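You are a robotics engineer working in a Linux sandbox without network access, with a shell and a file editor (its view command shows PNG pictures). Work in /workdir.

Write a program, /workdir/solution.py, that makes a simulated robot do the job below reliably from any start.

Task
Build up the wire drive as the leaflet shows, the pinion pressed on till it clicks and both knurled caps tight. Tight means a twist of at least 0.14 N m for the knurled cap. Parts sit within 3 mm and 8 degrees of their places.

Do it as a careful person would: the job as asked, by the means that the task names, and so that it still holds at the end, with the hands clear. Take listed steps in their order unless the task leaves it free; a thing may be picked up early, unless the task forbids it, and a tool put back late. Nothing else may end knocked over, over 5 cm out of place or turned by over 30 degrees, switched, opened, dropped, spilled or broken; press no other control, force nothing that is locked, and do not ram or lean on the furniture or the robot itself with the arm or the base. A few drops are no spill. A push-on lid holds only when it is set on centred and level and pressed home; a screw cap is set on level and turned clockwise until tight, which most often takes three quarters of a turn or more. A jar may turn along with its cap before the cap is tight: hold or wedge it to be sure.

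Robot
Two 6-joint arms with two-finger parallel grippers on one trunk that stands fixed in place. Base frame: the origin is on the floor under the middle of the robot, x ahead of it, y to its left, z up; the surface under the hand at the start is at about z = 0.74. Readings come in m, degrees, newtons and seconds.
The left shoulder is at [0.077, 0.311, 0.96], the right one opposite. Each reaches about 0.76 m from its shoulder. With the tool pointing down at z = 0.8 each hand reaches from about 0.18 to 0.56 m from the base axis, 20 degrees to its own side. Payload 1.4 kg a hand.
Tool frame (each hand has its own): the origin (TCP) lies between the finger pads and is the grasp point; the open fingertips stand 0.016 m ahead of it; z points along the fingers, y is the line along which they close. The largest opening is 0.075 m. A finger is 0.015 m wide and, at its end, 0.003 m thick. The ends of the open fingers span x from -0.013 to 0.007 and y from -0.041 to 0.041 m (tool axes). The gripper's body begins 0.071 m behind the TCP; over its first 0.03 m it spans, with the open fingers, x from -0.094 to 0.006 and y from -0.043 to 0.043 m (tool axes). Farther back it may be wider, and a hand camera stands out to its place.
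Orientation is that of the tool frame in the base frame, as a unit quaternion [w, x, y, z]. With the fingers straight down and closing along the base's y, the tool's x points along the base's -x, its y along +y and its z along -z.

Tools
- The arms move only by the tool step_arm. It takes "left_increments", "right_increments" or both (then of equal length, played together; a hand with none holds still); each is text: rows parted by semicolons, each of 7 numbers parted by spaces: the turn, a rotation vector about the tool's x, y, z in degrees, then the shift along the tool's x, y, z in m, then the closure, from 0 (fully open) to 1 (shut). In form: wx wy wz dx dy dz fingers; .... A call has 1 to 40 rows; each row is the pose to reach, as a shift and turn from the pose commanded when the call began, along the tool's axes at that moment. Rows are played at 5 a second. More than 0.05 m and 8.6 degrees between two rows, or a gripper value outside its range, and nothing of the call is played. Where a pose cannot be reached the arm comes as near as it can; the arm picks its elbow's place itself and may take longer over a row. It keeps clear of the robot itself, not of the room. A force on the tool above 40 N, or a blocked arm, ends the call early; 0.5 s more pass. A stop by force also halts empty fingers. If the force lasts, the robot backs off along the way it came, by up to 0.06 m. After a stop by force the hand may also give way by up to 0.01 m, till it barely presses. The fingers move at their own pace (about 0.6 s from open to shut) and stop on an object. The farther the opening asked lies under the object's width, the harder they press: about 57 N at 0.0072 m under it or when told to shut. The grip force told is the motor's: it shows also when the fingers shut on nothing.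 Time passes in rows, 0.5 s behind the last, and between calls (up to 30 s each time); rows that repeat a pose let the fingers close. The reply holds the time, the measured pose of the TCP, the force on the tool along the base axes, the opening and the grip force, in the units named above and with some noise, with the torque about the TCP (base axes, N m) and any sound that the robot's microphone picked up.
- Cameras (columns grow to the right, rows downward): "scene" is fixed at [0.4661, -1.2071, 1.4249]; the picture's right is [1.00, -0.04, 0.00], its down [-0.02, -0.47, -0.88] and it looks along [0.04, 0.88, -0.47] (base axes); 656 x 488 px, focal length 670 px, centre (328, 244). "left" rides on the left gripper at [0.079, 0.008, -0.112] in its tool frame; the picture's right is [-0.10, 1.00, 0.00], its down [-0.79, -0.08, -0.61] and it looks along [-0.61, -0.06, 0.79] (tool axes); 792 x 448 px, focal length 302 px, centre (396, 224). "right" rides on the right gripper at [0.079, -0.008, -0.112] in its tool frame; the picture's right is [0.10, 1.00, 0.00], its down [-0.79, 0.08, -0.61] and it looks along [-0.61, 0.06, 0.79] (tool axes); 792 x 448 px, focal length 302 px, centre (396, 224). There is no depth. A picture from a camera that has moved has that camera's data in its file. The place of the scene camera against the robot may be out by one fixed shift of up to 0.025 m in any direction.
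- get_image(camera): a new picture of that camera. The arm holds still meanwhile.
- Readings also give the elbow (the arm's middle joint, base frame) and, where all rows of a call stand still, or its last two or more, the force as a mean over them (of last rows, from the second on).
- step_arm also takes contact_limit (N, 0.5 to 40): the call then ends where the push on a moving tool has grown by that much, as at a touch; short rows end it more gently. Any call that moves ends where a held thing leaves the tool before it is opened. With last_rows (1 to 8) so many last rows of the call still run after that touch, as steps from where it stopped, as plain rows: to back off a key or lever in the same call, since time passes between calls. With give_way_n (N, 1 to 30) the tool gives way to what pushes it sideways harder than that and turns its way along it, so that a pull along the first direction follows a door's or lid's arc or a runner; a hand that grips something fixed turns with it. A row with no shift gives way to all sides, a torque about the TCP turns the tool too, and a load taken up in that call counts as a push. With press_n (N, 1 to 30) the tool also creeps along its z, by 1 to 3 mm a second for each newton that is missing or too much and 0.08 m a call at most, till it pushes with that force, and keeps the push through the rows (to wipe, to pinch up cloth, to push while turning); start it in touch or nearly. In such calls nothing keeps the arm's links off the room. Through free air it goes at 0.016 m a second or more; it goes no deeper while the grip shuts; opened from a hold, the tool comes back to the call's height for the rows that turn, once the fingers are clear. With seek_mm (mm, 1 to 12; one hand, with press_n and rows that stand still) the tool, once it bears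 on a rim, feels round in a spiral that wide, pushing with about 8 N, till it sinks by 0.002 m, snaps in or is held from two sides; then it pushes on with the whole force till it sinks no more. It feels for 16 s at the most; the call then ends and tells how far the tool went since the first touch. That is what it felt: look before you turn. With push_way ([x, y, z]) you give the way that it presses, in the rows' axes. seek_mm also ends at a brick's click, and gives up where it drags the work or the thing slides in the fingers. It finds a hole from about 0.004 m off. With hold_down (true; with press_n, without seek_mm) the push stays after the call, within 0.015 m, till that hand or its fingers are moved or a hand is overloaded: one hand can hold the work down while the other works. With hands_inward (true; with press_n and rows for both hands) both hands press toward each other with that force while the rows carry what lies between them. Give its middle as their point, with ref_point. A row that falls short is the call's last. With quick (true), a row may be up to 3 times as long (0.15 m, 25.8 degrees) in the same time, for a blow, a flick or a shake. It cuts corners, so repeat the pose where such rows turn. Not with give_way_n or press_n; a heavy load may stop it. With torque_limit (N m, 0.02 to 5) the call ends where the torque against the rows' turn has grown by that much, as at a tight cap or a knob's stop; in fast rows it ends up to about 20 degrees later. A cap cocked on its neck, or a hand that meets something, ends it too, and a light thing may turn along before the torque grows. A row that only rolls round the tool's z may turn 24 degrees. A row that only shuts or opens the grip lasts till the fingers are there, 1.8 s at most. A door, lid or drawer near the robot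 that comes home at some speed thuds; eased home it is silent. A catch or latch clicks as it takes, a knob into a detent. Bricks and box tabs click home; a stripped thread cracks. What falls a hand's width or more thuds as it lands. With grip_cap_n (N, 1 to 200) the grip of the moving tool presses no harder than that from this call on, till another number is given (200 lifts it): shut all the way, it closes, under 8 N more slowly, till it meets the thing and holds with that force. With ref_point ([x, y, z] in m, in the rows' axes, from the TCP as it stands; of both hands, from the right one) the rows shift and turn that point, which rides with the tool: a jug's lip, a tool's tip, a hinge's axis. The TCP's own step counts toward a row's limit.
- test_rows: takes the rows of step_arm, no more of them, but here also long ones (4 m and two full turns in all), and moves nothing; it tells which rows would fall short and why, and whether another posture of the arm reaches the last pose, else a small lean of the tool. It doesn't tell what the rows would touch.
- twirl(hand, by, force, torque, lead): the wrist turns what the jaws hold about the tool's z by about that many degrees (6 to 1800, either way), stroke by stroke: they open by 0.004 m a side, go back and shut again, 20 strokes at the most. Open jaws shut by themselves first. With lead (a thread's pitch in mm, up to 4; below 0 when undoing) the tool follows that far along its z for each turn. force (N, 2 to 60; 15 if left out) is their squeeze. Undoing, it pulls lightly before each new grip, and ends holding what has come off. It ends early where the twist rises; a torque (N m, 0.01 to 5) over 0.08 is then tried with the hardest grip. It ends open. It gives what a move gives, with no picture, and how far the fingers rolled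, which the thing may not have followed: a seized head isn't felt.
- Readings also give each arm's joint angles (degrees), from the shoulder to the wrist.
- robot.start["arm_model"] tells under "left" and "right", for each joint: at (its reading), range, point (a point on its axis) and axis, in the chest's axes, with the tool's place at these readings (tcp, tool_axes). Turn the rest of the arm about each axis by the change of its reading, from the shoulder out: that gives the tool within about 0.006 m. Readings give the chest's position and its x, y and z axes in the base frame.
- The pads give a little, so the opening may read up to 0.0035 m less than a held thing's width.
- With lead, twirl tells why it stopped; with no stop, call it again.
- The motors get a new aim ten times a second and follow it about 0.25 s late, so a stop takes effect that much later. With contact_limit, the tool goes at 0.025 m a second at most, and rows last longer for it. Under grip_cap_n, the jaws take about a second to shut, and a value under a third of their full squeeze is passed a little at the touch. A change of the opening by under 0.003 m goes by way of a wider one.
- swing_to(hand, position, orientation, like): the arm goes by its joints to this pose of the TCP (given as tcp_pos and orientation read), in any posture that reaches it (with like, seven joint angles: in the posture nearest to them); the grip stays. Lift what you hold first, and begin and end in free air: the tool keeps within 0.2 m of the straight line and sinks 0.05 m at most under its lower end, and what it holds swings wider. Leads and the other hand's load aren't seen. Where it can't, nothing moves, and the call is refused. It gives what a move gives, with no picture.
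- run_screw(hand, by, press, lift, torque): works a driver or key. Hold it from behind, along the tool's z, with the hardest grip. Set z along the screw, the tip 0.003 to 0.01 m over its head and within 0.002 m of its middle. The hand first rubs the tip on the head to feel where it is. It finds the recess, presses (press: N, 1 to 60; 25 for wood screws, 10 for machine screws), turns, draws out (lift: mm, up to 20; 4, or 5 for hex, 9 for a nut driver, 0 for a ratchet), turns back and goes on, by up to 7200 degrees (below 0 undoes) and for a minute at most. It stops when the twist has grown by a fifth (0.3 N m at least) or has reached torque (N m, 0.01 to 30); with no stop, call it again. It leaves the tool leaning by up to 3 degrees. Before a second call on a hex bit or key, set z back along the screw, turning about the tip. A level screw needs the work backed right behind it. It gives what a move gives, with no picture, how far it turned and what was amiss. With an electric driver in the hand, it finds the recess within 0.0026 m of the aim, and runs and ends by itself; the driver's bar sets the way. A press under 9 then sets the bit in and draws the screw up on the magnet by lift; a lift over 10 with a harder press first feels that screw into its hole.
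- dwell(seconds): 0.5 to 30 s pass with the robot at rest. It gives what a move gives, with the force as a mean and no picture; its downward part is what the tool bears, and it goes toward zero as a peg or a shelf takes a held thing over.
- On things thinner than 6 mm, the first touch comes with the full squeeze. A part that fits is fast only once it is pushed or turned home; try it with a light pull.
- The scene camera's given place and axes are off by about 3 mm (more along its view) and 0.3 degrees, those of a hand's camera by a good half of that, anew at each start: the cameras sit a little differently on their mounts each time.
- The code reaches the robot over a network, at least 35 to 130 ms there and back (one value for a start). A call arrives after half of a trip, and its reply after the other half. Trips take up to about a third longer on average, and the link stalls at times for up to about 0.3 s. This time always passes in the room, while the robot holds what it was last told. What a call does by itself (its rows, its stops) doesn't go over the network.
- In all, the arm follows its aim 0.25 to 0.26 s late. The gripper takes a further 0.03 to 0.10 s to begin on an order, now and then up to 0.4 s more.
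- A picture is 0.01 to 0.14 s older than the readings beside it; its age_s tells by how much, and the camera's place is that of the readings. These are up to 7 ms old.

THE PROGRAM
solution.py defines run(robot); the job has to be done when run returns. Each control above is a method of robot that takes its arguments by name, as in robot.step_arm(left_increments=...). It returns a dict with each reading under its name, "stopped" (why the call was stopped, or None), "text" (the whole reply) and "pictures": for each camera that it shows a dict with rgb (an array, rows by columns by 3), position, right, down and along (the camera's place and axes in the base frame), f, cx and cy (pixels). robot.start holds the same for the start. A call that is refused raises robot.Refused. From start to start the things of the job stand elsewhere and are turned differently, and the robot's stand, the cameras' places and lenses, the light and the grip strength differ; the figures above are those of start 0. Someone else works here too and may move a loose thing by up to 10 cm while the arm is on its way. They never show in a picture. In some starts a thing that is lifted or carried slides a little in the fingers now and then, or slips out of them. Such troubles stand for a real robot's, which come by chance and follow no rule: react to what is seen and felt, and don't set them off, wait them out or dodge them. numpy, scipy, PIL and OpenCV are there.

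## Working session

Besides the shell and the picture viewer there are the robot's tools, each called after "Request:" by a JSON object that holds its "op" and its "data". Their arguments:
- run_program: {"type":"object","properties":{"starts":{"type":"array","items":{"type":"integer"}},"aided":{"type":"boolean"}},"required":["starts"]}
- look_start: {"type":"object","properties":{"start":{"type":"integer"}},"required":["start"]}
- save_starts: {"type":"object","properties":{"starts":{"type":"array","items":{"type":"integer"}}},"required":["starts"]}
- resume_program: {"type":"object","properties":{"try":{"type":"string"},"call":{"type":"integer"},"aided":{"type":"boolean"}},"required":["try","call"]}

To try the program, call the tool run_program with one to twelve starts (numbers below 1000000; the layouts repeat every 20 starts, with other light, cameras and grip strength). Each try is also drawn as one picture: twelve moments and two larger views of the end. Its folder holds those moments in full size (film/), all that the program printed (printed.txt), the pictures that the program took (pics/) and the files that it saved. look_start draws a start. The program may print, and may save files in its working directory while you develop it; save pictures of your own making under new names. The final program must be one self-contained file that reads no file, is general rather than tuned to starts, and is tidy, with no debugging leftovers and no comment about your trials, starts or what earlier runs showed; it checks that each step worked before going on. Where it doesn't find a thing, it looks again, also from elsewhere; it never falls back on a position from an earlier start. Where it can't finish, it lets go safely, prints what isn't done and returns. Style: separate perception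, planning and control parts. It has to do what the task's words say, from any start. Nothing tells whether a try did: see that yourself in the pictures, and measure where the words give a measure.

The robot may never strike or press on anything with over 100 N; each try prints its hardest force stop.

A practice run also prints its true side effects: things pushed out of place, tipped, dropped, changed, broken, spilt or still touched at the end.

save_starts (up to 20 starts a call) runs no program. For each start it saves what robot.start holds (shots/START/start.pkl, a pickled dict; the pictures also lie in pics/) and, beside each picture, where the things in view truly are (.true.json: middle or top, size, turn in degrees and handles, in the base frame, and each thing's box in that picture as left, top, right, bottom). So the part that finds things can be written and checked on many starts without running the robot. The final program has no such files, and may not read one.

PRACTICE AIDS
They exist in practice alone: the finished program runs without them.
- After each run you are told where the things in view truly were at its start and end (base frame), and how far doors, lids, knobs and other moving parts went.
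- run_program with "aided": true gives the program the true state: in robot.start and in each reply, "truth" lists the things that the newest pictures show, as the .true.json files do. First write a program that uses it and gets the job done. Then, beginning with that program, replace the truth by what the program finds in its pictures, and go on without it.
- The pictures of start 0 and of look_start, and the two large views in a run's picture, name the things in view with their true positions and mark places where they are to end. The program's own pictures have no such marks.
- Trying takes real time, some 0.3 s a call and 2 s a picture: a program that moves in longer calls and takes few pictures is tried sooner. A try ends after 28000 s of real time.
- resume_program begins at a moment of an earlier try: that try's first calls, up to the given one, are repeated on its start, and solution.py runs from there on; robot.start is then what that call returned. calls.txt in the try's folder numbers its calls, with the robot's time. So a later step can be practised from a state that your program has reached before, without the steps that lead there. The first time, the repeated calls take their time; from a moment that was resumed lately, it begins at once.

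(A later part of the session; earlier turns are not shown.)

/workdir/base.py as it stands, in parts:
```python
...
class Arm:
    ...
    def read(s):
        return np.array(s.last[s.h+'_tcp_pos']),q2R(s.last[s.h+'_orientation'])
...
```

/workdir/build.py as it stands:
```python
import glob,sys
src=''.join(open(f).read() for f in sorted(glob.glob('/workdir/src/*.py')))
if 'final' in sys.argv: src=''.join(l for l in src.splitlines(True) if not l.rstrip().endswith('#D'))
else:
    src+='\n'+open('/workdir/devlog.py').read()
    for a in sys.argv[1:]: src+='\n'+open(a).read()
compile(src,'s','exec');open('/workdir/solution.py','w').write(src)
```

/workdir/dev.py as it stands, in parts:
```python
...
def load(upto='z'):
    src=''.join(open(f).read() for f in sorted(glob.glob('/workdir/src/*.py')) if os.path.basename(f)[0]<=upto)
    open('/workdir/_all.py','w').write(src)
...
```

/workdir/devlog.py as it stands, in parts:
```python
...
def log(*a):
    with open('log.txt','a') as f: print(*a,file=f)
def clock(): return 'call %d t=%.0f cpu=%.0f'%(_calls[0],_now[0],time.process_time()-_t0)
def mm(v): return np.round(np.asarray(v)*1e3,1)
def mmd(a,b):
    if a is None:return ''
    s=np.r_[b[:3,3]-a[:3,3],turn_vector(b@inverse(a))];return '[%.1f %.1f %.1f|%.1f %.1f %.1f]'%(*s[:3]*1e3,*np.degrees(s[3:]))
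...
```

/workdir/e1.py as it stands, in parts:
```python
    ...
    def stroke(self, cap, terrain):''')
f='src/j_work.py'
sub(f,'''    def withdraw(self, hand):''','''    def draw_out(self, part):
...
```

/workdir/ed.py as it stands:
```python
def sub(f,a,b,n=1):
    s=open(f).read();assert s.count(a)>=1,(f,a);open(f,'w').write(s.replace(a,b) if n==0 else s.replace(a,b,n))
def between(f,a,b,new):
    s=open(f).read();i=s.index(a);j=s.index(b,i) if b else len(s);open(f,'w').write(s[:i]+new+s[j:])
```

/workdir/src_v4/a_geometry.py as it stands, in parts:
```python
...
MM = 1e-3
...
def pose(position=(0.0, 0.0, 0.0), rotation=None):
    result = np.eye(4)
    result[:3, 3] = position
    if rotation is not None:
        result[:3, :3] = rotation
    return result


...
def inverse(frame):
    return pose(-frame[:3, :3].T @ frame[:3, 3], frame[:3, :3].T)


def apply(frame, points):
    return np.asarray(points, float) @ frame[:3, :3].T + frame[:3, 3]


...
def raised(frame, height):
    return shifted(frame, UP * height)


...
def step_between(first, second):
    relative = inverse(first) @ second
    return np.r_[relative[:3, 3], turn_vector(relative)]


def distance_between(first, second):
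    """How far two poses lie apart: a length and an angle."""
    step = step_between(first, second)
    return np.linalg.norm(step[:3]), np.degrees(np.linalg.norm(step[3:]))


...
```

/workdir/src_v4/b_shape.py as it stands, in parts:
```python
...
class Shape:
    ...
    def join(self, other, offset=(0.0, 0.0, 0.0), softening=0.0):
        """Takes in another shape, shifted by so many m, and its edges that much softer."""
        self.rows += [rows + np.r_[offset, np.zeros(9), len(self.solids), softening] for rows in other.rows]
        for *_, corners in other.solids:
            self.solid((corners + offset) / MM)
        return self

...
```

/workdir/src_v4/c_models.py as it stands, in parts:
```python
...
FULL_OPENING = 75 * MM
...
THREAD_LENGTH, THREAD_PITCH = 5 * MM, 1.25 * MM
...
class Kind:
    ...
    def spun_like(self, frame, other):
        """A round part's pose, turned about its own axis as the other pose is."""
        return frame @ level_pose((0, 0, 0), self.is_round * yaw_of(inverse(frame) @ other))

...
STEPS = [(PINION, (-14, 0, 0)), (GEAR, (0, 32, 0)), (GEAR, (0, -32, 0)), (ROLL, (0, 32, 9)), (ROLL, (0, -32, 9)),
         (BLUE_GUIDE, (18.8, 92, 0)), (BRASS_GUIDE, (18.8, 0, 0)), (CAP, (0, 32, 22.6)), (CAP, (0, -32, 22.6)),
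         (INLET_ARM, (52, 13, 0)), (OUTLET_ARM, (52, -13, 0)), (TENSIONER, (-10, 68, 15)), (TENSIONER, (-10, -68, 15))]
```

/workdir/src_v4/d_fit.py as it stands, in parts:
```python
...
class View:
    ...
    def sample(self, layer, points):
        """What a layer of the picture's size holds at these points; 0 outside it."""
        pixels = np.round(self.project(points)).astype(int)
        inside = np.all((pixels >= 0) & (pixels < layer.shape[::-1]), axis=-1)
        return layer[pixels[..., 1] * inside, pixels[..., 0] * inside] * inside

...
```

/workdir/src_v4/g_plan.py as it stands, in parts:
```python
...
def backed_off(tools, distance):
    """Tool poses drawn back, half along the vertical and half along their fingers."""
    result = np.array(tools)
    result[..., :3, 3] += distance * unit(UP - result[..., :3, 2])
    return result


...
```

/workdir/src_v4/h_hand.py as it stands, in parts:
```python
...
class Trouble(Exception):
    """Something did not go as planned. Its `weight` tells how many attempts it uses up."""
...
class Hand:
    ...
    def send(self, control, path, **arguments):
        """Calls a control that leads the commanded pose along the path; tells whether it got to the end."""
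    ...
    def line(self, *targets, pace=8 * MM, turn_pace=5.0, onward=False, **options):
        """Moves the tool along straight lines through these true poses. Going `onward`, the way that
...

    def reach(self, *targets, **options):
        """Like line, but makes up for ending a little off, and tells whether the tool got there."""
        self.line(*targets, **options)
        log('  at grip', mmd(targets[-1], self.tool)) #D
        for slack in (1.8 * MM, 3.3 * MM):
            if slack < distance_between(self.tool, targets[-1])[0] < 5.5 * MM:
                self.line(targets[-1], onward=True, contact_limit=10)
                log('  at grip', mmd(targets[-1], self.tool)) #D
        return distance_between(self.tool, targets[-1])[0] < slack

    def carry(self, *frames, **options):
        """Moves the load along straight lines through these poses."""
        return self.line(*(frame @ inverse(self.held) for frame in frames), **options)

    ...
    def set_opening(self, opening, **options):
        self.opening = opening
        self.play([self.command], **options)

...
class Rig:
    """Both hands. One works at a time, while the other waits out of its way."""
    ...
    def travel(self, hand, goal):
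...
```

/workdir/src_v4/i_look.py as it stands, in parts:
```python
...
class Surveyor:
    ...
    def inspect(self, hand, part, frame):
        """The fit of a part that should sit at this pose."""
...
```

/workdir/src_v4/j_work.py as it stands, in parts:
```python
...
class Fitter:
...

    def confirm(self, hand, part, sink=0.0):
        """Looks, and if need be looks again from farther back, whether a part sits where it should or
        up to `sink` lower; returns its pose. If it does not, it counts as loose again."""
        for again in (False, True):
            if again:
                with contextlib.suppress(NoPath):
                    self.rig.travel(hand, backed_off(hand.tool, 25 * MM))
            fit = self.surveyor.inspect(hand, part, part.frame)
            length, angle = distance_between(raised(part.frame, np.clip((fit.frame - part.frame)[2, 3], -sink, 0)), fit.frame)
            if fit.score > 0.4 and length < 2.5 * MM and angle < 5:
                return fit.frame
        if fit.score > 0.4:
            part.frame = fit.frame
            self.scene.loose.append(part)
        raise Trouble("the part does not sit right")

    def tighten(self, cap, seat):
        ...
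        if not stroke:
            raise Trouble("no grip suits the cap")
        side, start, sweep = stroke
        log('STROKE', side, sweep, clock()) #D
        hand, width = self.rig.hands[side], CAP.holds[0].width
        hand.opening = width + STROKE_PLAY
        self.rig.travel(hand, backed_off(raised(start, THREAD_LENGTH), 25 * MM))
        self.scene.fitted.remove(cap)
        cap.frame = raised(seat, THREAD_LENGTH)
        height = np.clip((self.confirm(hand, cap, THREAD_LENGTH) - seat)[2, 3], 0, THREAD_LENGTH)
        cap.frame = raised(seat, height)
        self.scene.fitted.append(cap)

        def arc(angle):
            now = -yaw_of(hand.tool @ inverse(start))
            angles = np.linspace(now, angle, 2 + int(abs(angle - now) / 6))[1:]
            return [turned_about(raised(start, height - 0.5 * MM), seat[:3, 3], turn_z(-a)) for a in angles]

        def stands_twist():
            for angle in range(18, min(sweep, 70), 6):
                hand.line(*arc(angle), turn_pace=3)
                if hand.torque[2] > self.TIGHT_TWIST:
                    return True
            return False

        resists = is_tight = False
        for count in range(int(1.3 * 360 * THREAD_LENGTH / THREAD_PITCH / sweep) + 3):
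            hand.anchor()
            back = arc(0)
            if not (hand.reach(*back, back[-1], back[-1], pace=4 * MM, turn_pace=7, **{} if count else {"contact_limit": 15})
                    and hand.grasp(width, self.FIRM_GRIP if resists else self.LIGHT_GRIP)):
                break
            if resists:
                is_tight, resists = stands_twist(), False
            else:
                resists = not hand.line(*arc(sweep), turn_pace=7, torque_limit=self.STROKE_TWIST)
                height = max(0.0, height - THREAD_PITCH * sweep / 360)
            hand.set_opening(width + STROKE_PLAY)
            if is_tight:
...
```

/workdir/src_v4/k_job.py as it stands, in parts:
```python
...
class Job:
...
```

View /workdir/runs/036_start15/film.png

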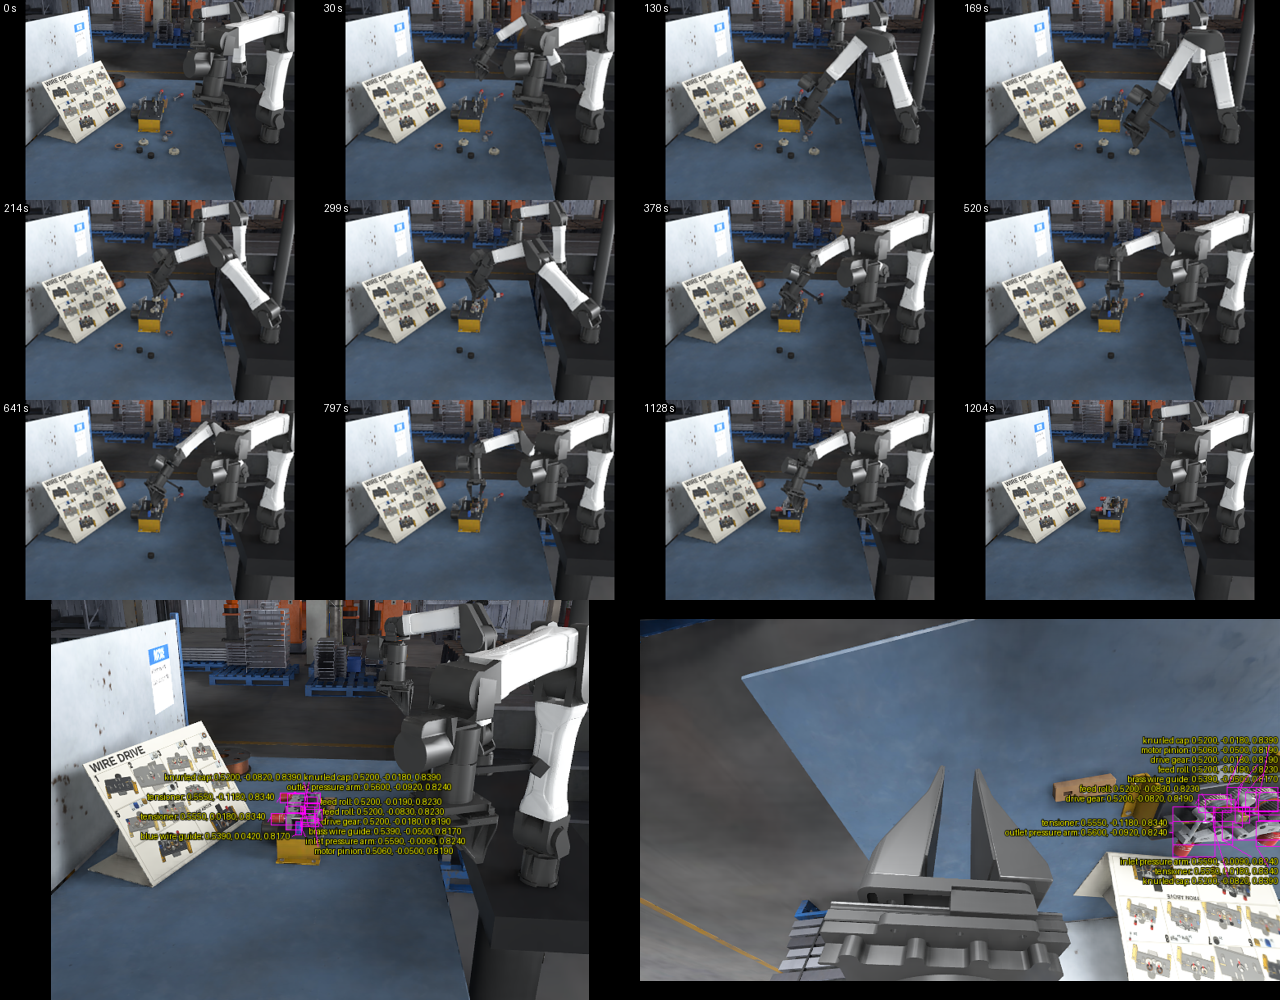

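```bash
cd /workdir && grep -n -E "^(STROKE|TROUBLE|STEP)" runs/036_start16/log.txt | cut -c1-80 | sed -n 10,20p; awk '/^STROKE right 150/{f=1} f' runs/036_start16/log.txt | awk '/^STEP/{exit} {print}' | cut -c1-200 | sed -n 1,175p
```

```text
532:STEP knurled cap left hold 0 0 35 leans 0 0 yaws 11 -40 from [ 61. 426. -68.
575:STROKE right 150 call 307 t=696 cpu=203
631:TROUBLE the cap is not tight call 346 t=823 cpu=206
632:STROKE right 150 call 346 t=823 cpu=207
666:TROUBLE the cap is not tight call 368 t=880 cpu=209
667:STROKE right 150 call 368 t=880 cpu=211
691:TROUBLE the cap is not tight call 382 t=907 cpu=214
692:STROKE right 150 call 382 t=907 cpu=216
716:STEP inlet pressure arm right hold 0 0 30 leans 0 0 yaws -4 0 from [ 135.3 -
760:STEP outlet pressure arm right hold 0 0 35 leans 0 0 yaws 24 0 from [ 158.6 
801:STEP tensioner right hold 0 0 30 leans 0 0 yaws -64 0 from [-126.9 -318.7  -
STROKE right 150 call 307 t=696 cpu=203
    l rows 25  miss [ 0.8  0.5 -0.1] F [1.4 0.8 0.8] T [0. 0. 2.] gap 42.0 
    r rows 21  miss [-0.7 -0.8  1.3] F [1.1 0.6 1.1] T [ 2.  0. -3.] gap 39.8 
  housing 0.70 845 [0.6 1.0 1.4|-0.1 0.0 0.3]
  pic 85 call 310 t=710 cpu=205
  inspect 0.70 0.73 89 [-0.3 0.7 -0.5|-0.2 0.2 0.0] [-0.6 1.4 -1.5|-1.2 1.5 0.0] TRUE [0.  0.  0.1] yaw -78 tilt 0
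    r rows 9 {'contact_limit': 15} miss [-0.3 -1.8  1.5] F [-1.9 -0.4  0.1] T [-4.  0. -3.] gap 39.8 
  at grip [-0.3 -1.7 1.6|-0.1 0.2 -0.3]
    r rows 1 {'contact_limit': 10} miss [-0.8 -1.9  1.4] F [-1.5 -1.1 -0.4] T [-1.  0. -1.] gap 39.8 
  at grip [-0.6 -0.5 0.2|-0.1 0.2 -0.2]
    r rows 1 {'grip_cap_n': 18} miss [-0.3 -0.9  1.4] F [-3.1 -1.1 -0.2] T [-3. -4.  0.] gap 25.6 
    r rows 25 {'torque_limit': 0.22} miss [-0.3 -0.7 -1.2] F [ 0.6 -1.7  1.3] T [ 1. -4.  7.] gap 25.5 
    r rows 1  miss [ 0.5 -0.4 -0. ] F [-2.8 -0.8 -1.1] T [-2. -2.  5.] gap 40.2 
    r rows 27  miss [ 0.2 -0.4  1.5] F [-4.4 -1.9  0.7] T [-2.  3.  1.] gap 40.2 
  at grip [0.2 -0.4 1.3|-0.2 -0.3 -0.6]
    r rows 1 {'grip_cap_n': 18} miss [-0.6  0.7 -0.1] F [ 1.3 -0.8  0.9] T [-6.  6.  1.] gap 25.4 
    r rows 25 {'torque_limit': 0.22} miss [ 0.4 -1.2 -0.7] F [-2.9 -1.5  0.2] T [-9. -2.  4.] gap 25.4 
    r rows 1  miss [ 1.1 -0.7  0.4] F [ 0.2 -0.3  0.5] T [-2. -1.  2.] gap 39.6 
    r rows 27  miss [ 1.  -0.5  0.8] F [-2.2 -1.2 -0.2] T [ 2. -2. -2.] gap 39.6 
  at grip [1.0 -0.5 0.7|-0.2 -0.2 -0.4]
    r rows 1 {'grip_cap_n': 18} miss [-0.1 -0.7  1.3] F [3.6 1.3 4.1] T [0. 0. 1.] gap 24.9 
    r rows 25 {'torque_limit': 0.22} miss [-1.  -0.3  0.6] F [-2.  -1.5 -0.1] T [-6. 11.  6.] gap 25.0 
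    r rows 1  miss [-0.1  0.7  1.8] F [-2.8 -1.7  0.1] T [0. 1. 1.] gap 40.0 
    r rows 27  miss [-1.1 -0.8 -1.5] F [ 3.4  0.5 -0.2] T [ 1.  4. -1.] gap 40.0 
  at grip [-1.1 -0.8 -1.4|-0.2 0.1 -0.4]
    r rows 1 {'contact_limit': 10} miss [ 0.5 -0.3  0.8] F [-3.4 -1.5 -0.6] T [ 1. -4. -4.] gap 40.0 
  at grip [1.4 0.3 1.8|0.0 -0.3 -0.3]
    r rows 1 {'grip_cap_n': 18} miss [-1.  -0.2  0.4] F [-5.2 -1.  -0.8] T [  5. -10.  -4.] gap 24.9 
    r rows 25 {'torque_limit': 0.22} miss [-0.5 -0.8  0.7] F [-3.6 -2.   0.5] T [-2. -4.  3.] gap 24.9 
    r rows 1  miss [-0.5 -0.7  0.8] F [-1.6 -1.5 -0.5] T [-2. -1.  5.] gap 40.4 
    r rows 27  miss [ 0.7 -0.8  2.2] F [-4.  -1.5 -0.4] T [ 0. -1. -4.] gap 40.4 
  at grip [0.7 -0.7 2.2|0.1 -0.1 -0.3]
    r rows 1 {'contact_limit': 10} miss [ 0.  -1.3  1.9] F [-0.2  0.4  0.9] T [2. 4. 3.] gap 40.4 
  at grip [-0.6 -0.7 0.2|-0.1 0.1 -0.3]
    r rows 1 {'grip_cap_n': 18} miss [ 0.  -0.8 -1.5] F [-3.  -1.2 -0.4] T [ 0.  4. -2.] gap 25.2 
    r rows 25 {'torque_limit': 0.22} miss [-0.5 -0.6 -2.9] F [-2.7 -2.1 -2.7] T [-1.  7.  3.] gap 25.2 
    r rows 1  miss [-0.4 -0.3 -1.5] F [-1.6  0.3 -0.5] T [0. 3. 0.] gap 40.1 
    r rows 27  miss [ 0.4 -0.6  2.1] F [-3.4 -1.4  0.2] T [1. 0. 1.] gap 40.1 
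  at grip [0.4 -0.6 2.1|-0.1 -0.2 -0.2]
    r rows 1 {'contact_limit': 10} miss [-0.3 -1.1  1.2] F [ 0.1  0.5 -0.3] T [ 0. -2.  3.] gap 40.1 
  at grip [-0.7 -0.7 -0.4|-0.2 0.0 -0.1]
    r rows 1 {'grip_cap_n': 18} miss [-0.  -1.1 -0.2] F [-1.2  0.   1.6] T [ 0. -4.  3.] gap 25.4 
    r rows 25 {'torque_limit': 0.22} miss [-0.5 -0.6 -1.2] F [4.6 2.1 0.2] T [-8. 13.  4.] gap 25.3 
    r rows 1  miss [-0.1  0.2  1. ] F [0.8 0.1 0.9] T [-1. -1.  2.] gap 40.2 
    r rows 27  miss [ 0.6 -0.6  0.5] F [1.  0.9 0.2] T [ 1. -2. -3.] gap 40.2 
  at grip [0.6 -0.6 0.4|-0.1 -0.1 -0.2]
    r rows 1 {'grip_cap_n': 18} miss [-0.5 -0.9  0.1] F [-0.4 -0.8  2.4] T [ 0. -1. -3.] gap 24.9 
    r rows 25 {'torque_limit': 0.22} miss [-1.1 -0.7 -0.5] F [-3.9 -1.3  0.2] T [-6.  3.  2.] gap 24.9 
    r rows 1  miss [ 0.3 -0.1  0.9] F [-2.8 -1.9 -0.3] T [0. 3. 3.] gap 40.3 
    r rows 27  miss [-1.9 -1.5 -1.5] F [ 3.2  1.6 -0.6] T [-3. -1.  1.] gap 40.3 
  at grip [-1.9 -1.4 -1.4|-0.3 0.2 -0.4]
    r rows 1 {'contact_limit': 10} miss [ 0.2 -1.2  1.8] F [-3.8 -1.2  0.5] T [ 3.  2. -3.] gap 40.3 
  at grip [1.7 -0.1 2.8|0.0 -0.3 -0.4]
    r rows 1 {'contact_limit': 10} miss [-1.9 -2.2 -1.6] F [3.8 1.9 0.2] T [-1.  2.  0.] gap 40.3 
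  at grip [-2.1 -1.2 -2.8|-0.3 0.4 -0.3]
    r rows 6  miss [ 0.1 -0.1  0.9] F [-2.9 -2.8 -0.6] T [-3. -3. -4.] gap 40.3 
TROUBLE the cap is not tight call 346 t=823 cpu=206
STROKE right 150 call 346 t=823 cpu=207
    r rows 5  miss [0.1 0.1 1.2] F [-3.1 -2.3 -1.5] T [ 1. -2.  1.] gap 40.3 
  housing 0.68 855 [1.1 -0.8 1.1|-0.1 0.1 0.1]
  pic 86 call 348 t=827 cpu=209
  inspect 0.64 0.79 90 [0.3 -0.7 -2.1|0.1 -0.0 -0.0] [-0.6 1.3 -5.2|-1.4 2.3 3.3] TRUE [ 0.   0.  -3.9] yaw -38 tilt 0
    r rows 9 {'contact_limit': 15} miss [ 0.4 -1.   1.6] F [0.8 0.  0.7] T [-1.  3. -2.] gap 40.3 
  at grip [0.4 -1.0 1.5|-0.1 -0.1 -0.0]
    r rows 1 {'contact_limit': 10} miss [-0.9 -1.2  0.1] F [ 1.6  0.9 -0.3] T [-1.  3. -2.] gap 40.3 
  at grip [-1.2 -0.5 -1.1|-0.3 0.0 -0.0]
    r rows 1 {'grip_cap_n': 18} miss [-0.6 -1.1 -2.1] F [-3.6 -2.  -0.4] T [ 0. -3. -2.] gap 25.3 
    r rows 26 {'torque_limit': 0.22} miss [-1.7  1.3 -3.6] F [-3.8 -2.1 -2.4] T [ 8. -3.  7.] gap 25.3 
    r rows 1  miss [-1.   0.5 -2.7] F [ 2.1  0.8 -0.7] T [ 0.  4. -1.] gap 40.2 
    r rows 27  miss [-2.1 -1.2 -1.8] F [3.3 1.4 0.1] T [-2.  0. -2.] gap 40.2 
  at grip [-2.1 -1.2 -1.7|-0.4 0.2 -0.3]
    r rows 1 {'contact_limit': 10} miss [-0.5 -0.2  2.1] F [-3.4 -1.  -0.7] T [ 2. -3. -2.] gap 40.2 
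  at grip [1.2 0.7 3.4|0.0 -0.4 -0.3]
    r rows 1 {'contact_limit': 10} miss [-1.8 -1.  -0.5] F [3.6 1.9 0.5] T [-1.  3.  0.] gap 40.2 
  at grip [-1.4 -0.8 -2.1|-0.3 0.2 -0.4]
    r rows 1 {'grip_cap_n': 18} miss [-1.  -0.2  1.1] F [-4.5 -3.   0.4] T [ 0. -8. -2.] gap 25.0 
    r rows 25 {'torque_limit': 0.22} miss [-1.7  1.  -0.5] F [-2.5 -0.9 -0.7] T [-3.  7.  2.] gap 25.0 
    r rows 1  miss [-0.4  1.2  0.7] F [-2.  -1.3  0.2] T [ 4. -1.  1.] gap 40.2 
    r rows 27  miss [ 0.8 -0.2  1.6] F [-2.6 -1.  -0.1] T [-1. -1.  0.] gap 40.2 
  at grip [0.8 -0.2 1.5|-0.1 -0.3 -0.5]
    r rows 1 {'grip_cap_n': 18} miss [-0.8 -0.  -0.8] F [-2.6 -2.   0.4] T [ 2. -8. -5.] gap 25.1 
    r rows 25 {'torque_limit': 0.22} miss [-2.6 -1.2 -0.6] F [1.  0.8 1.7] T [ 1. -2. -9.] gap 25.1 stopped in row 20 (right hand): the torque grew by the amount asked; the commanded pose is now the m
    r rows 1  miss [-0.1  0.1  0. ] F [ 0.6  0.4 -0.3] T [-2. -1.  0.] gap 39.9 
    r swing 1  miss [-0.2  0.2 -0.1] F [-0.5  0.2 -0.9] T [ 2. -1.  3.] gap 39.9 
    r rows 21  miss [1.9 0.6 1.2] F [-3.6 -2.5 -0.9] T [0. 0. 2.] gap 39.9 
  at grip [1.9 0.6 1.1|-0.1 -0.3 -0.4]
    r rows 1 {'contact_limit': 10} miss [-0.9 -0.8 -3.1] F [4.3 1.8 0.1] T [ 3.  1. -2.] gap 39.9 
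  at grip [-2.4 -1.2 -3.8|-0.4 0.6 -0.4]
    r rows 1 {'contact_limit': 10} miss [ 1.3 -0.1  1.1] F [-3.6 -1.1 -0.5] T [ 0. -3.  1.] gap 39.9 
  at grip [2.0 0.5 3.5|-0.1 -0.3 -0.4]
    r rows 6  miss [0.9 1.1 1.2] F [-3.8 -1.8 -0.6] T [ 1. -3. -3.] gap 39.9 
TROUBLE the cap is not tight call 368 t=880 cpu=209
STROKE right 150 call 368 t=880 cpu=211
    r rows 5  miss [-1.  -0.7 -2.6] F [3.3 2.  1.2] T [-2.  2.  1.] gap 39.9 
  housing 0.67 850 [1.1 0.4 2.1|-0.1 0.0 0.2]
  pic 87 call 370 t=883 cpu=212
  inspect 0.37 0.76 90 [0.2 -0.3 -0.3|0.1 -0.0 -0.0] [-0.0 -0.1 -5.0|-1.1 1.3 -4.7] TRUE [ 0.   0.  -4.9] yaw -87 tilt 0
    r rows 5  miss [0.6 0.1 0.8] F [-4.3 -2.6 -0.9] T [2. 1. 0.] gap 39.9 
  housing 0.67 828 [1.9 -1.1 1.4|-0.2 0.1 -0.0]
  pic 88 call 372 t=887 cpu=214
  inspect 0.63 0.80 87 [0.3 -1.7 -2.1|0.2 0.1 0.1] [-0.3 0.1 -4.4|0.6 3.0 -5.6] TRUE [ 0.   0.  -4.9] yaw -87 tilt 0
    r rows 14 {'contact_limit': 15} miss [-0.8 -0.9 -2.2] F [ 3.2  0.9 -0.2] T [-4.  3.  2.] gap 39.9 
  at grip [-0.8 -0.9 -2.0|-0.2 0.4 -0.1]
    r rows 1 {'contact_limit': 10} miss [ 0.5 -0.5 -0.7] F [-2.  -1.  -0.7] T [1. 3. 2.] gap 39.9 
  at grip [1.1 0.3 0.9|0.0 -0.2 -0.1]
    r rows 1 {'grip_cap_n': 18} miss [-1.8 -1.4  0.7] F [3.5 1.7 4.8] T [-2. 12.  0.] gap 24.8 
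    r rows 25 {'torque_limit': 0.22} miss [-5.4 -5.5  1.4] F [3.8 2.5 2. ] T [ 0.  7. -7.] gap 25.0 stopped in row 10 (right hand): the torque grew by the amount asked; the commanded pose is now the m
    r rows 1  miss [ 0.  -0.1 -0.1] F [-0.9 -0.9 -0.6] T [ 1. -1. -4.] gap 40.0 
    r swing 1  miss [ 0.  -0.1 -0.1] F [-0.6 -0.2 -0.3] T [ 0. -2.  2.] gap 40.0 
    r rows 12  miss [-1.8 -1.1 -2.6] F [ 4.2  1.4 -0.2] T [-1.  3. -2.] gap 40.0 
  at grip [-1.8 -1.1 -2.4|-0.4 0.3 -0.3]
    r rows 1 {'contact_limit': 10} miss [ 0.3 -0.7  1.1] F [-3.6 -1.2 -0.6] T [-1. -3. -1.] gap 40.0 
  at grip [1.7 0.2 3.0|0.0 -0.3 -0.3]
    r rows 1 {'contact_limit': 10} miss [-1.2 -1.6 -2.1] F [3.1 1.1 0.2] T [-6.  1. -1.] gap 40.0 
  at grip [-1.4 -1.0 -2.8|-0.3 0.2 -0.3]
    r rows 7  miss [0.4 1.  1.5] F [-3.6 -1.9 -0.6] T [ 1. -2. -2.] gap 40.0 
TROUBLE the cap is not tight call 382 t=907 cpu=214
STROKE right 150 call 382 t=907 cpu=216
    r rows 5  miss [-0.2 -0.1 -1.2] F [3.5 1.  0.7] T [ 1.  2. -2.] gap 40.0 
  housing 0.68 852 [0.2 0.7 1.6|-0.1 0.1 0.2]
  pic 89 call 384 t=910 cpu=217
  inspect 0.35 0.78 89 [-0.0 -0.4 -0.3|0.2 -0.1 -0.0] [-0.2 -0.2 -4.9|-0.7 2.0 -5.9] TRUE [ 0.   0.  -4.9] yaw -88 tilt 0
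    r rows 5  miss [1.7 0.8 1.6] F [-3.7 -1.4 -1.3] T [ 4. -2. -1.] gap 40.0 
  housing 0.69 834 [2.2 -0.5 1.5|-0.3 0.1 -0.0]
  pic 90 call 386 t=914 cpu=219
  inspect 0.63 0.80 87 [0.5 -1.7 -2.0|0.3 0.2 0.0] [0.1 -0.7 -4.2|-1.0 2.3 -4.5] TRUE [ 0.   0.  -4.9] yaw -88 tilt 0
    r rows 14 {'contact_limit': 15} miss [-0.4 -0.9  0.1] F [ 1.9 -0.1  1.4] T [-2.  2.  0.] gap 40.0 
  at grip [-0.4 -0.9 0.2|-0.2 0.2 -0.1]
    r rows 1 {'grip_cap_n': 18} miss [-1.8 -1.3  0.2] F [3.4 1.3 2.6] T [-1.  6. -2.] gap 24.7 
    r rows 25 {'torque_limit': 0.22} miss [-0.3 -5.1  0.3] F [-0.5  0.   0.1] T [-4. -7. -7.] gap 24.7 stopped in row 3 (right hand): the torque grew by the amount asked; the commanded pose is now the
    r rows 1  miss [ 0.1  0.  -0.1] F [-1.7 -1.   0.8] T [-2.  0. -5.] gap 39.8 
    r swing 1  miss [ 0.1 -0.1  0. ] F [-0.1  0.8 -0.6] T [ 2.  0. -1.] gap 39.8 
    r rows 3  miss [ 0.5 -0.6  0.9] F [-0.5  0.1  0.1] T [-2.  2. -4.] gap 39.8 
  at grip [0.5 -0.6 0.8|0.2 -0.1 -0.5]
    r rows 1 {'grip_cap_n': 40} miss [-2.2 -1.1  0.3] F [2.4 1.4 1.6] T [ 0.  1. -1.] gap 24.7 
    r rows 7  miss [-1.9 -2.3 -0.1] F [ 0.  -2.1 -0.3] T [-1.  2. 43.] gap 24.4 
    r rows 1  miss [-1.4 -0.3 -2.4] F [-1.2 -1.  -1. ] T [ 2. -5.  3.] gap 40.0 
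    r rows 5  miss [ 0.4  0.9 -0.6] F [-3.  -1.  -0.3] T [4. 0. 0.] gap 40.0 
  housing 0.73 825 [0.6 -1.5 0.7|-0.1 -0.1 -0.0]
  pic 91 call 397 t=931 cpu=220
  inspect 0.70 0.75 89 [0.2 -0.5 -1.1|0.1 0.1 0.1] [-0.1 -0.3 -2.8|-3.4 1.6 -0.3] TRUE [ 0.   0.  -2.3] yaw -93 tilt 0
```

```bash
cd /workdir && cat > e2.py <<'EOF'
from ed import *
f='src/h_hand.py'
sub(f,'''    def reach(self, *targets, **options):
        """Like line, but makes up for ending a little off, and tells whether the tool got there."""
        self.line(*targets, **options)
        log('  at grip', mmd(targets[-1], self.tool)) #D
        for slack in (1.8 * MM, 3.3 * MM):
            if slack < distance_between(self.tool, targets[-1])[0] < 5.5 * MM:
                self.line(targets[-1], onward=True, contact_limit=10)
                log('  at grip', mmd(targets[-1], self.tool)) #D
        return distance_between(self.tool, targets[-1])[0] < slack
''','''    def reach(self, *targets, slack=3.3 * MM, **options):
        """Like line, but makes up for ending a little off, and tells whether the tool got there."""
        self.line(*targets, **options)
        log('  at grip', mmd(targets[-1], self.tool)) #D
        for allowed, onward in ((1.8 * MM, True), (2.8 * MM, False), (slack, True)):
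            if allowed < distance_between(self.tool, targets[-1])[0] < 5.5 * MM:
                self.line(targets[-1], onward=onward, contact_limit=10)
                log('  at grip', mmd(targets[-1], self.tool)) #D
        return distance_between(self.tool, targets[-1])[0] < slack
''')
EOF
PYTHONPATH=. python e2.py; cat ed.py; python - <<'EOF'
import re,glob,numpy as np
seqs=[]
for f in sorted(glob.glob('/workdir/runs/03[3-6]_*/log.txt')):
    cur=[];L=open(f).read().split('\n');stroke=False
    for i,l in enumerate(L):
        if l.startswith('STROKE'): stroke=True
        if l.startswith('STEP'): stroke=False
        if l.startswith('  at grip'):
            v=np.array(re.findall(r'-?\d+\.\d',l)[:3],float);cur.append(v)
            if not L[i+2].startswith('  at grip'): seqs.append((stroke,cur));cur=[]
for st in (False,True):
    S=[s for k,s in seqs if k==st];n=np.linalg.norm
    print(st,len(S),'first',np.percentile([n(s[0]) for s in S],[50,75,90,99]).round(1))
    C=[s for s in S if len(s)>1];print(len(C),'before',np.percentile([n(s[0]) for s in C],[50,75,90,99]).round(1),'after',np.percentile([n(s[1]) for s in C],[50,75,90,99]).round(1),'worse',np.mean([n(s[1])>n(s[0]) for s in C]))
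    print([[round(n(v),1) for v in s] for s in S if len(s)>2])
EOF
```

```text
def sub(f,a,b,n=1):
    s=open(f).read();assert s.count(a)>=1,(f,a);open(f,'w').write(s.replace(a,b) if n==0 else s.replace(a,b,n))
def between(f,a,b,new):
    s=open(f).read();i=s.index(a);j=s.index(b,i) if b else len(s);open(f,'w').write(s[:i]+new+s[j:])
False 270 first [1.1 1.5 2.  2.7]
38 before [2.1 2.2 2.4 2.8] after [1.2 1.8 3.  4.3] worse 0.15789473684210525
[[np.float64(2.2), np.float64(3.9), np.float64(0.6)]]
True 357 first [1.5 1.9 2.3 3.1]
99 before [2.1 2.3 2.8 3.2] after [1.1 2.3 3.3 4.3] worse 0.2828282828282828
[[np.float64(2.4), np.float64(3.6), np.float64(1.8)], [np.float64(1.8), np.float64(3.6), np.float64(3.3)], [np.float64(2.3), np.float64(3.4), np.float64(3.5)], [np.float64(2.3), np.float64(4.3), np.float64(4.0)], [np.float64(1.9), np.float64(3.9), np.float64(1.8)], [np.float64(3.0), np.float64(3.5), np.float64(3.9)], [np.float64(1.9), np.float64(3.5), np.float64(3.8)], [np.float64(2.7), np.float64(3.3), np.float64(3.7)], [np.float64(3.0), np.float64(3.7), np.float64(2.6)], [np.float64(2.3), np.float64(4.7), np.float64(4.1)], [np.float64(3.2), np.float64(3.5), np.float64(3.3)]]
```

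```bash
cd /workdir && cat > e2.py <<'EOF'
from ed import *
f='src/h_hand.py'
between(f,'    def reach(self','    def carry(self','''    def reach(self, *targets, closely=True, **options):
        """Like line, but makes up for ending a little off, and tells whether the tool got there."""
        self.line(*targets, **options)
        log('  at grip', mmd(targets[-1], self.tool)) #D
        for slack, onward in (((1.8 if closely else 3.0) * MM, True), (3.0 * MM, False)):
            if slack < distance_between(self.tool, targets[-1])[0] < 5.5 * MM:
                self.line(targets[-1], onward=onward, contact_limit=10)
                log('  at grip', mmd(targets[-1], self.tool)) #D
        return distance_between(self.tool, targets[-1])[0] < 3.5 * MM

''')
EOF
PYTHONPATH=. python e2.py; grep -n "inspect" runs/03[4-6]*/log.txt | grep -B0 -E "TRUE \[ *-?0\.[0-9]? +-?0\.[0-9]? +-?[1-5]\." | head -40 | cut -c1-200
```

```text
runs/034_start15/log.txt:674:  inspect 0.60 0.80 90 [0.1 -0.5 -1.5|0.1 0.0 -0.0] [-0.4 2.0 -4.5|1.0 -1.2 -1.4] TRUE [ 0.   0.  -2.9] yaw -101 tilt 0
--
runs/036_start15/log.txt:510:  inspect 0.46 0.82 85 [0.1 0.1 0.7|-0.2 0.1 -0.0] [-0.1 0.7 -3.5|0.1 0.7 0.1] TRUE [ 0.   0.  -2.9] yaw -168 tilt 0
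runs/036_start15/log.txt:535:  inspect 0.46 0.81 85 [0.1 0.2 1.4|0.0 0.1 -0.0] [0.1 0.4 -4.1|0.4 -0.0 -0.0] TRUE [ 0.   0.  -3.9] yaw -58 tilt 0
--
runs/036_start16/log.txt:636:  inspect 0.64 0.79 90 [0.3 -0.7 -2.1|0.1 -0.0 -0.0] [-0.6 1.3 -5.2|-1.4 2.3 3.3] TRUE [ 0.   0.  -3.9] yaw -38 tilt 0
runs/036_start16/log.txt:671:  inspect 0.37 0.76 90 [0.2 -0.3 -0.3|0.1 -0.0 -0.0] [-0.0 -0.1 -5.0|-1.1 1.3 -4.7] TRUE [ 0.   0.  -4.9] yaw -87 tilt 0
runs/036_start16/log.txt:675:  inspect 0.63 0.80 87 [0.3 -1.7 -2.1|0.2 0.1 0.1] [-0.3 0.1 -4.4|0.6 3.0 -5.6] TRUE [ 0.   0.  -4.9] yaw -87 tilt 0
runs/036_start16/log.txt:696:  inspect 0.35 0.78 89 [-0.0 -0.4 -0.3|0.2 -0.1 -0.0] [-0.2 -0.2 -4.9|-0.7 2.0 -5.9] TRUE [ 0.   0.  -4.9] yaw -88 tilt 0
runs/036_start16/log.txt:700:  inspect 0.63 0.80 87 [0.5 -1.7 -2.0|0.3 0.2 0.0] [0.1 -0.7 -4.2|-1.0 2.3 -4.5] TRUE [ 0.   0.  -4.9] yaw -88 tilt 0
runs/036_start16/log.txt:715:  inspect 0.70 0.75 89 [0.2 -0.5 -1.1|0.1 0.1 0.1] [-0.1 -0.3 -2.8|-3.4 1.6 -0.3] TRUE [ 0.   0.  -2.3] yaw -93 tilt 0
```

```bash
cd /workdir && cat > e2.py <<'EOF'
from ed import *
f='src/j_work.py'
between(f,'    def confirm(self','        if fit.score > 0.4:\n','''    def confirm(self, hand, part, leeway=(0.0, 0.0)):
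        """Looks, and if need be looks again from farther back, whether a part sits where it should,
        within this leeway in height; returns its pose. If it does not, it counts as loose again."""
        for again in (False, True):
            if again:
                with contextlib.suppress(NoPath):
                    self.rig.travel(hand, backed_off(hand.tool, 25 * MM))
            fit = self.surveyor.inspect(hand, part, part.frame)
            allowed = raised(part.frame, np.clip((fit.frame - part.frame)[2, 3], *leeway))
            length, angle = distance_between(allowed, part.kind.spun_like(fit.frame, allowed))
            if fit.score > 0.4 and length < 2.5 * MM and angle < 5:
                return allowed
''')
sub(f,'''        cap.frame = raised(seat, THREAD_LENGTH)
        height = np.clip((self.confirm(hand, cap, THREAD_LENGTH) - seat)[2, 3], 0, THREAD_LENGTH)
        cap.frame = raised(seat, height)
        self.scene.fitted.append(cap)
''','''        cap.frame = self.confirm(hand, cap, (seat - cap.frame)[2, 3] + np.array([0, THREAD_LENGTH]))
        self.scene.fitted.append(cap)
        height = (cap.frame - seat)[2, 3]
''')
sub(f,'''            if not (hand.reach(*back, back[-1], back[-1], pace=4 * MM, turn_pace=7, **{} if count else {"contact_limit": 15})
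''','''            guard = {} if count else {"contact_limit": 15}
            if not (hand.reach(*back, back[-1], back[-1], closely=False, pace=4 * MM, turn_pace=7, **guard)
''')
EOF
PYTHONPATH=. python e2.py; cat > exp_drops.py <<'EOF'
import random
_rnd=[None];_plan={};_travel=Rig.travel;_install=Job.install;_cur=[None]
def _inst(job,kind,seat):
    if _rnd[0] is None:
        st=job.rig.hands['left'].robot.start;_rnd[0]=random.Random(int(np.asarray(st['pictures']['left']['rgb']).sum())+SALT)
        pool=[i for i,(k,_) in enumerate(STEPS) if any(n in k.name for n in NAMES)]
        for i in _rnd[0].sample(pool,min(NDROP,len(pool))): _plan[i]=_rnd[0].random()
        log('DROPPLAN',_plan)
    _cur[0]=next(i for i,(k,p) in enumerate(STEPS) if k is kind and np.allclose(np.array(p)*MM,seat[:3,3]))
    return _install(job,kind,seat)
Job.install=_inst
def _trav(rig,hand,goal):
    if hand.load and _cur[0] in _plan:
        share=_plan.pop(_cur[0]);play=hand.play
        def cut(readings,**o):
            hand.play=play
            n=min(1+int(share*(len(readings)-3)),len(readings)-2);closure=[1]*n+[np.clip(1-(hand.hold.width+8*MM)/FULL_OPENING,0,1)]*2
            path=[hand.command]+readings[:n+2]
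            steps=[step_between(hand.command,r) for r in path[1:]]
            rows=";".join(" ".join(f"{v:.5f}" for v in (*np.degrees(s[3:]),*s[:3],c)) for s,c in zip(steps,closure))
            kind=hand.load.kind;hand.load=None;hand.opening=hand.hold.width+8*MM
            log('DROPAT',kind.name,'row',n,'of',len(readings),mm(apply(inverse(rig.calibration.housing),path[n+1][:3,3])),clock())
            hand.send(hand.robot.step_arm,path,**{hand.side+'_increments':rows})
            hand.set_opening(0.0);hand.is_anchored=False
            raise Trouble("forced slip")
        hand.play=cut
    return _travel(rig,hand,goal)
Rig.travel=_trav
SALT=0;NDROP=4;NAMES=['']
EOF
python build.py exp_drops.py; cat > lg.sh <<'EOF'
for d in "$@"; do echo "== $d"; grep -E "^(TROUBLE|HOOK|END|EXAMINE|DROPAT|Traceback)|^STEP.*(leans [1-9]|leans 0 [1-9]|-68\. *\] cost)" runs/$d/log.txt | sed 's/ call [0-9]* t=\([0-9]*\) cpu=[0-9]*/ t\1/' | cut -c1-200; done
EOF
chmod +x lg.sh
```

```text
(no output)
```

Request:
{"op": "run_program", "data": {"starts": [41,42,43,44], "aided": true}}

```text
start 41: the program ran to its end; ended at 1243 s after 533 calls; force stops 0; side effects: none; picture: runs/037_start41/film.png
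truly, at the start (base frame, m): brass wire guide middle [0.49, -0.235, 0.766], turned -90.0 degrees; blue wire guide middle [0.49, -0.295, 0.766], turned -90.0 degrees; drive gear middle [0.412, 0.193, 0.751], turned -112.0 degrees; feed roll middle [0.564, 0.145, 0.746], turned -94.0 degrees; inlet pressure arm middle [0.616, -0.212, 0.756], turned -116.0 degrees; tensioner middle [0.463, -0.384, 0.751], turned -157.0 degrees; drive gear middle [0.502, 0.266, 0.751], turned -124.0 degrees; feed roll middle [0.642, 0.189, 0.746], turned -92.0 degrees; outlet pressure arm middle [0.638, -0.321, 0.756], turned -77.0 degrees; tensioner middle [0.565, -0.33, 0.751], turned -176.0 degrees; motor pinion middle [0.458, 0.014, 0.75], turned -67.0 degrees; knurled cap middle [0.581, 0.22, 0.748], turned -75.0 degrees; knurled cap middle [0.661, 0.354, 0.748], turned -99.0 degrees
truly, at the end (base frame, m): brass wire guide middle [0.539, -0.05, 0.817], turned -90.0 degrees; blue wire guide middle [0.539, 0.042, 0.817], turned -90.0 degrees; drive gear middle [0.52, -0.082, 0.819], turned -142.0 degrees; feed roll middle [0.52, -0.082, 0.823], turned -112.0 degrees; inlet pressure arm middle [0.559, -0.009, 0.824], turned -89.0 degrees; tensioner middle [0.555, 0.018, 0.834], turned -90.0 degrees; drive gear middle [0.52, -0.018, 0.819], turned -153.0 degrees; feed roll middle [0.52, -0.018, 0.823], turned -142.0 degrees; outlet pressure arm middle [0.56, -0.092, 0.824], turned -90.0 degrees; tensioner middle [0.555, -0.118, 0.834], turned -90.0 degrees; motor pinion middle [0.506, -0.05, 0.819], turned -141.0 degrees; knurled cap middle [0.52, -0.018, 0.839], turned -108.0 degrees; knurled cap middle [0.52, -0.082, 0.839], turned -163.0 degrees

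start 42: the program ran to its end; ended at 1322 s after 565 calls; force stops 0; side effects: none; picture: runs/037_start42/film.png
truly, at the start (base frame, m): brass wire guide middle [0.49, -0.235, 0.766], turned -90.0 degrees; blue wire guide middle [0.49, -0.295, 0.766], turned -90.0 degrees; drive gear middle [0.466, 0.221, 0.751], turned -60.0 degrees; feed roll middle [0.55, 0.125, 0.746], turned -77.0 degrees; tensioner middle [0.495, -0.456, 0.751], turned 170.0 degrees; drive gear middle [0.475, 0.298, 0.751], turned -99.0 degrees; feed roll middle [0.61, 0.213, 0.746], turned -89.0 degrees; outlet pressure arm middle [0.705, -0.311, 0.756], turned -93.0 degrees; tensioner middle [0.602, -0.427, 0.751], turned 158.0 degrees; motor pinion middle [0.443, 0.12, 0.75], turned -124.0 degrees; knurled cap middle [0.536, 0.297, 0.748], turned -95.0 degrees; knurled cap middle [0.513, 0.357, 0.748], turned -72.0 degrees
truly, at the end (base frame, m): brass wire guide middle [0.539, -0.05, 0.817], turned -90.0 degrees; blue wire guide middle [0.539, 0.042, 0.817], turned -90.0 degrees; drive gear middle [0.52, -0.018, 0.819], turned -80.0 degrees; feed roll middle [0.52, -0.083, 0.823], turned -104.0 degrees; inlet pressure arm middle [0.559, -0.008, 0.824], turned -89.0 degrees; tensioner middle [0.555, 0.018, 0.834], turned -90.0 degrees; drive gear middle [0.52, -0.082, 0.819], turned -139.0 degrees; feed roll middle [0.52, -0.019, 0.823], turned -139.0 degrees; outlet pressure arm middle [0.56, -0.092, 0.824], turned -89.0 degrees; tensioner middle [0.555, -0.118, 0.834], turned -89.0 degrees; motor pinion middle [0.506, -0.05, 0.819], turned -45.0 degrees; knurled cap middle [0.52, -0.018, 0.839], turned -125.0 degrees; knurled cap middle [0.52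, -0.082, 0.839], turned -118.0 degrees

start 43: the program ran to its end; ended at 1007 s after 289 calls; force stops 0; side effects: none; picture: runs/037_start43/film.png
truly, at the start (base frame, m): brass wire guide middle [0.49, -0.235, 0.766], turned -90.0 degrees; blue wire guide middle [0.49, -0.295, 0.766], turned -90.0 degrees; drive gear middle [0.545, 0.119, 0.751], turned -81.0 degrees; feed roll middle [0.627, 0.133, 0.746], turned -82.0 degrees; inlet pressure arm middle [0.572, -0.269, 0.756], turned -77.0 degrees; tensioner middle [0.417, -0.287, 0.751], turned -152.0 degrees; drive gear middle [0.387, 0.185, 0.751], turned -107.0 degrees; feed roll middle [0.569, 0.217, 0.746], turned -107.0 degrees; outlet pressure arm middle [0.708, -0.339, 0.756], turned -70.0 degrees; tensioner middle [0.564, -0.388, 0.751], turned 165.0 degrees; motor pinion middle [0.435, 0.119, 0.75], turned -95.0 degrees; knurled cap middle [0.474, 0.238, 0.748], turned -96.0 degrees; knurled cap middle [0.546, 0.303, 0.748], turned -94.0 degrees
truly, at the end (base frame, m): brass wire guide middle [0.49, -0.235, 0.766], turned -90.0 degrees; blue wire guide middle [0.558, -0.068, 0.818], turned -90.0 degrees; drive gear middle [0.52, -0.018, 0.819], turned -101.0 degrees; feed roll middle [0.52, -0.081, 0.823], turned -102.0 degrees; inlet pressure arm middle [0.572, -0.269, 0.756], turned -77.0 degrees; tensioner middle [0.417, -0.287, 0.751], turned -152.0 degrees; drive gear middle [0.52, -0.082, 0.819], turned -135.0 degrees; feed roll middle [0.52, -0.017, 0.823], turned -166.0 degrees; outlet pressure arm middle [0.708, -0.339, 0.756], turned -70.0 degrees; tensioner middle [0.564, -0.388, 0.751], turned 165.0 degrees; motor pinion middle [0.506, -0.05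, 0.819], turned -115.0 degrees; knurled cap middle [0.474, 0.238, 0.748], turned -96.0 degrees; knurled cap middle [0.546, 0.303, 0.748], turned -94.0 degrees
Not done: to fit: blue wire guide, brass wire guide, knurled cap, knurled cap, inlet pressure arm, outlet pressure arm, tensioner, tensioner (no grip suits the part)

start 44: the program ran to its end; ended at 2389 s after 767 calls; force stops 0; side effects: none; picture: runs/037_start44/film.png
truly, at the start (base frame, m): brass wire guide middle [0.49, -0.235, 0.766], turned -90.0 degrees; blue wire guide middle [0.49, -0.295, 0.766], turned -90.0 degrees; drive gear middle [0.494, 0.217, 0.751], turned -115.0 degrees; feed roll middle [0.563, 0.148, 0.746], turned -97.0 degrees; inlet pressure arm middle [0.627, -0.138, 0.756], turned -92.0 degrees; tensioner middle [0.458, -0.414, 0.751], turned -177.0 degrees; drive gear middle [0.439, 0.284, 0.751], turned -82.0 degrees; feed roll middle [0.666, 0.159, 0.746], turned -78.0 degrees; outlet pressure arm middle [0.576, -0.292, 0.756], turned -74.0 degrees; tensioner middle [0.612, -0.421, 0.751], turned -179.0 degrees; motor pinion middle [0.417, 0.144, 0.75], turned -121.0 degrees; knurled cap middle [0.5, 0.28, 0.748], turned -105.0 degrees; knurled cap middle [0.572, 0.287, 0.748], turned -112.0 degrees
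truly, at the end (base frame, m): brass wire guide middle [0.539, -0.05, 0.817], turned -90.0 degrees; blue wire guide middle [0.539, 0.042, 0.817], turned 89.0 degrees; drive gear middle [0.52, -0.018, 0.819], turned -146.0 degrees; feed roll middle [0.519, -0.018, 0.823], turned -137.0 degrees; inlet pressure arm middle [0.613, -0.177, 0.756], turned -94.0 degrees; tensioner middle [0.458, -0.414, 0.751], turned -177.0 degrees; drive gear middle [0.52, -0.082, 0.819], turned 16.0 degrees; feed roll middle [0.52, -0.083, 0.823], turned -98.0 degrees; outlet pressure arm middle [0.576, -0.292, 0.756], turned -74.0 degrees; tensioner middle [0.612, -0.421, 0.751], turned -179.0 degrees; motor pinion middle [0.506, -0.05, 0.819], turned -131.0 degrees; knurled cap middle [0.52, -0.082, 0.839], turned -139.0 degrees; knurled cap middle [0.52, -0.018, 0.839], turned -150.0 degrees
Not done: to fit: inlet pressure arm, outlet pressure arm, tensioner, tensioner (the part was not found)
```

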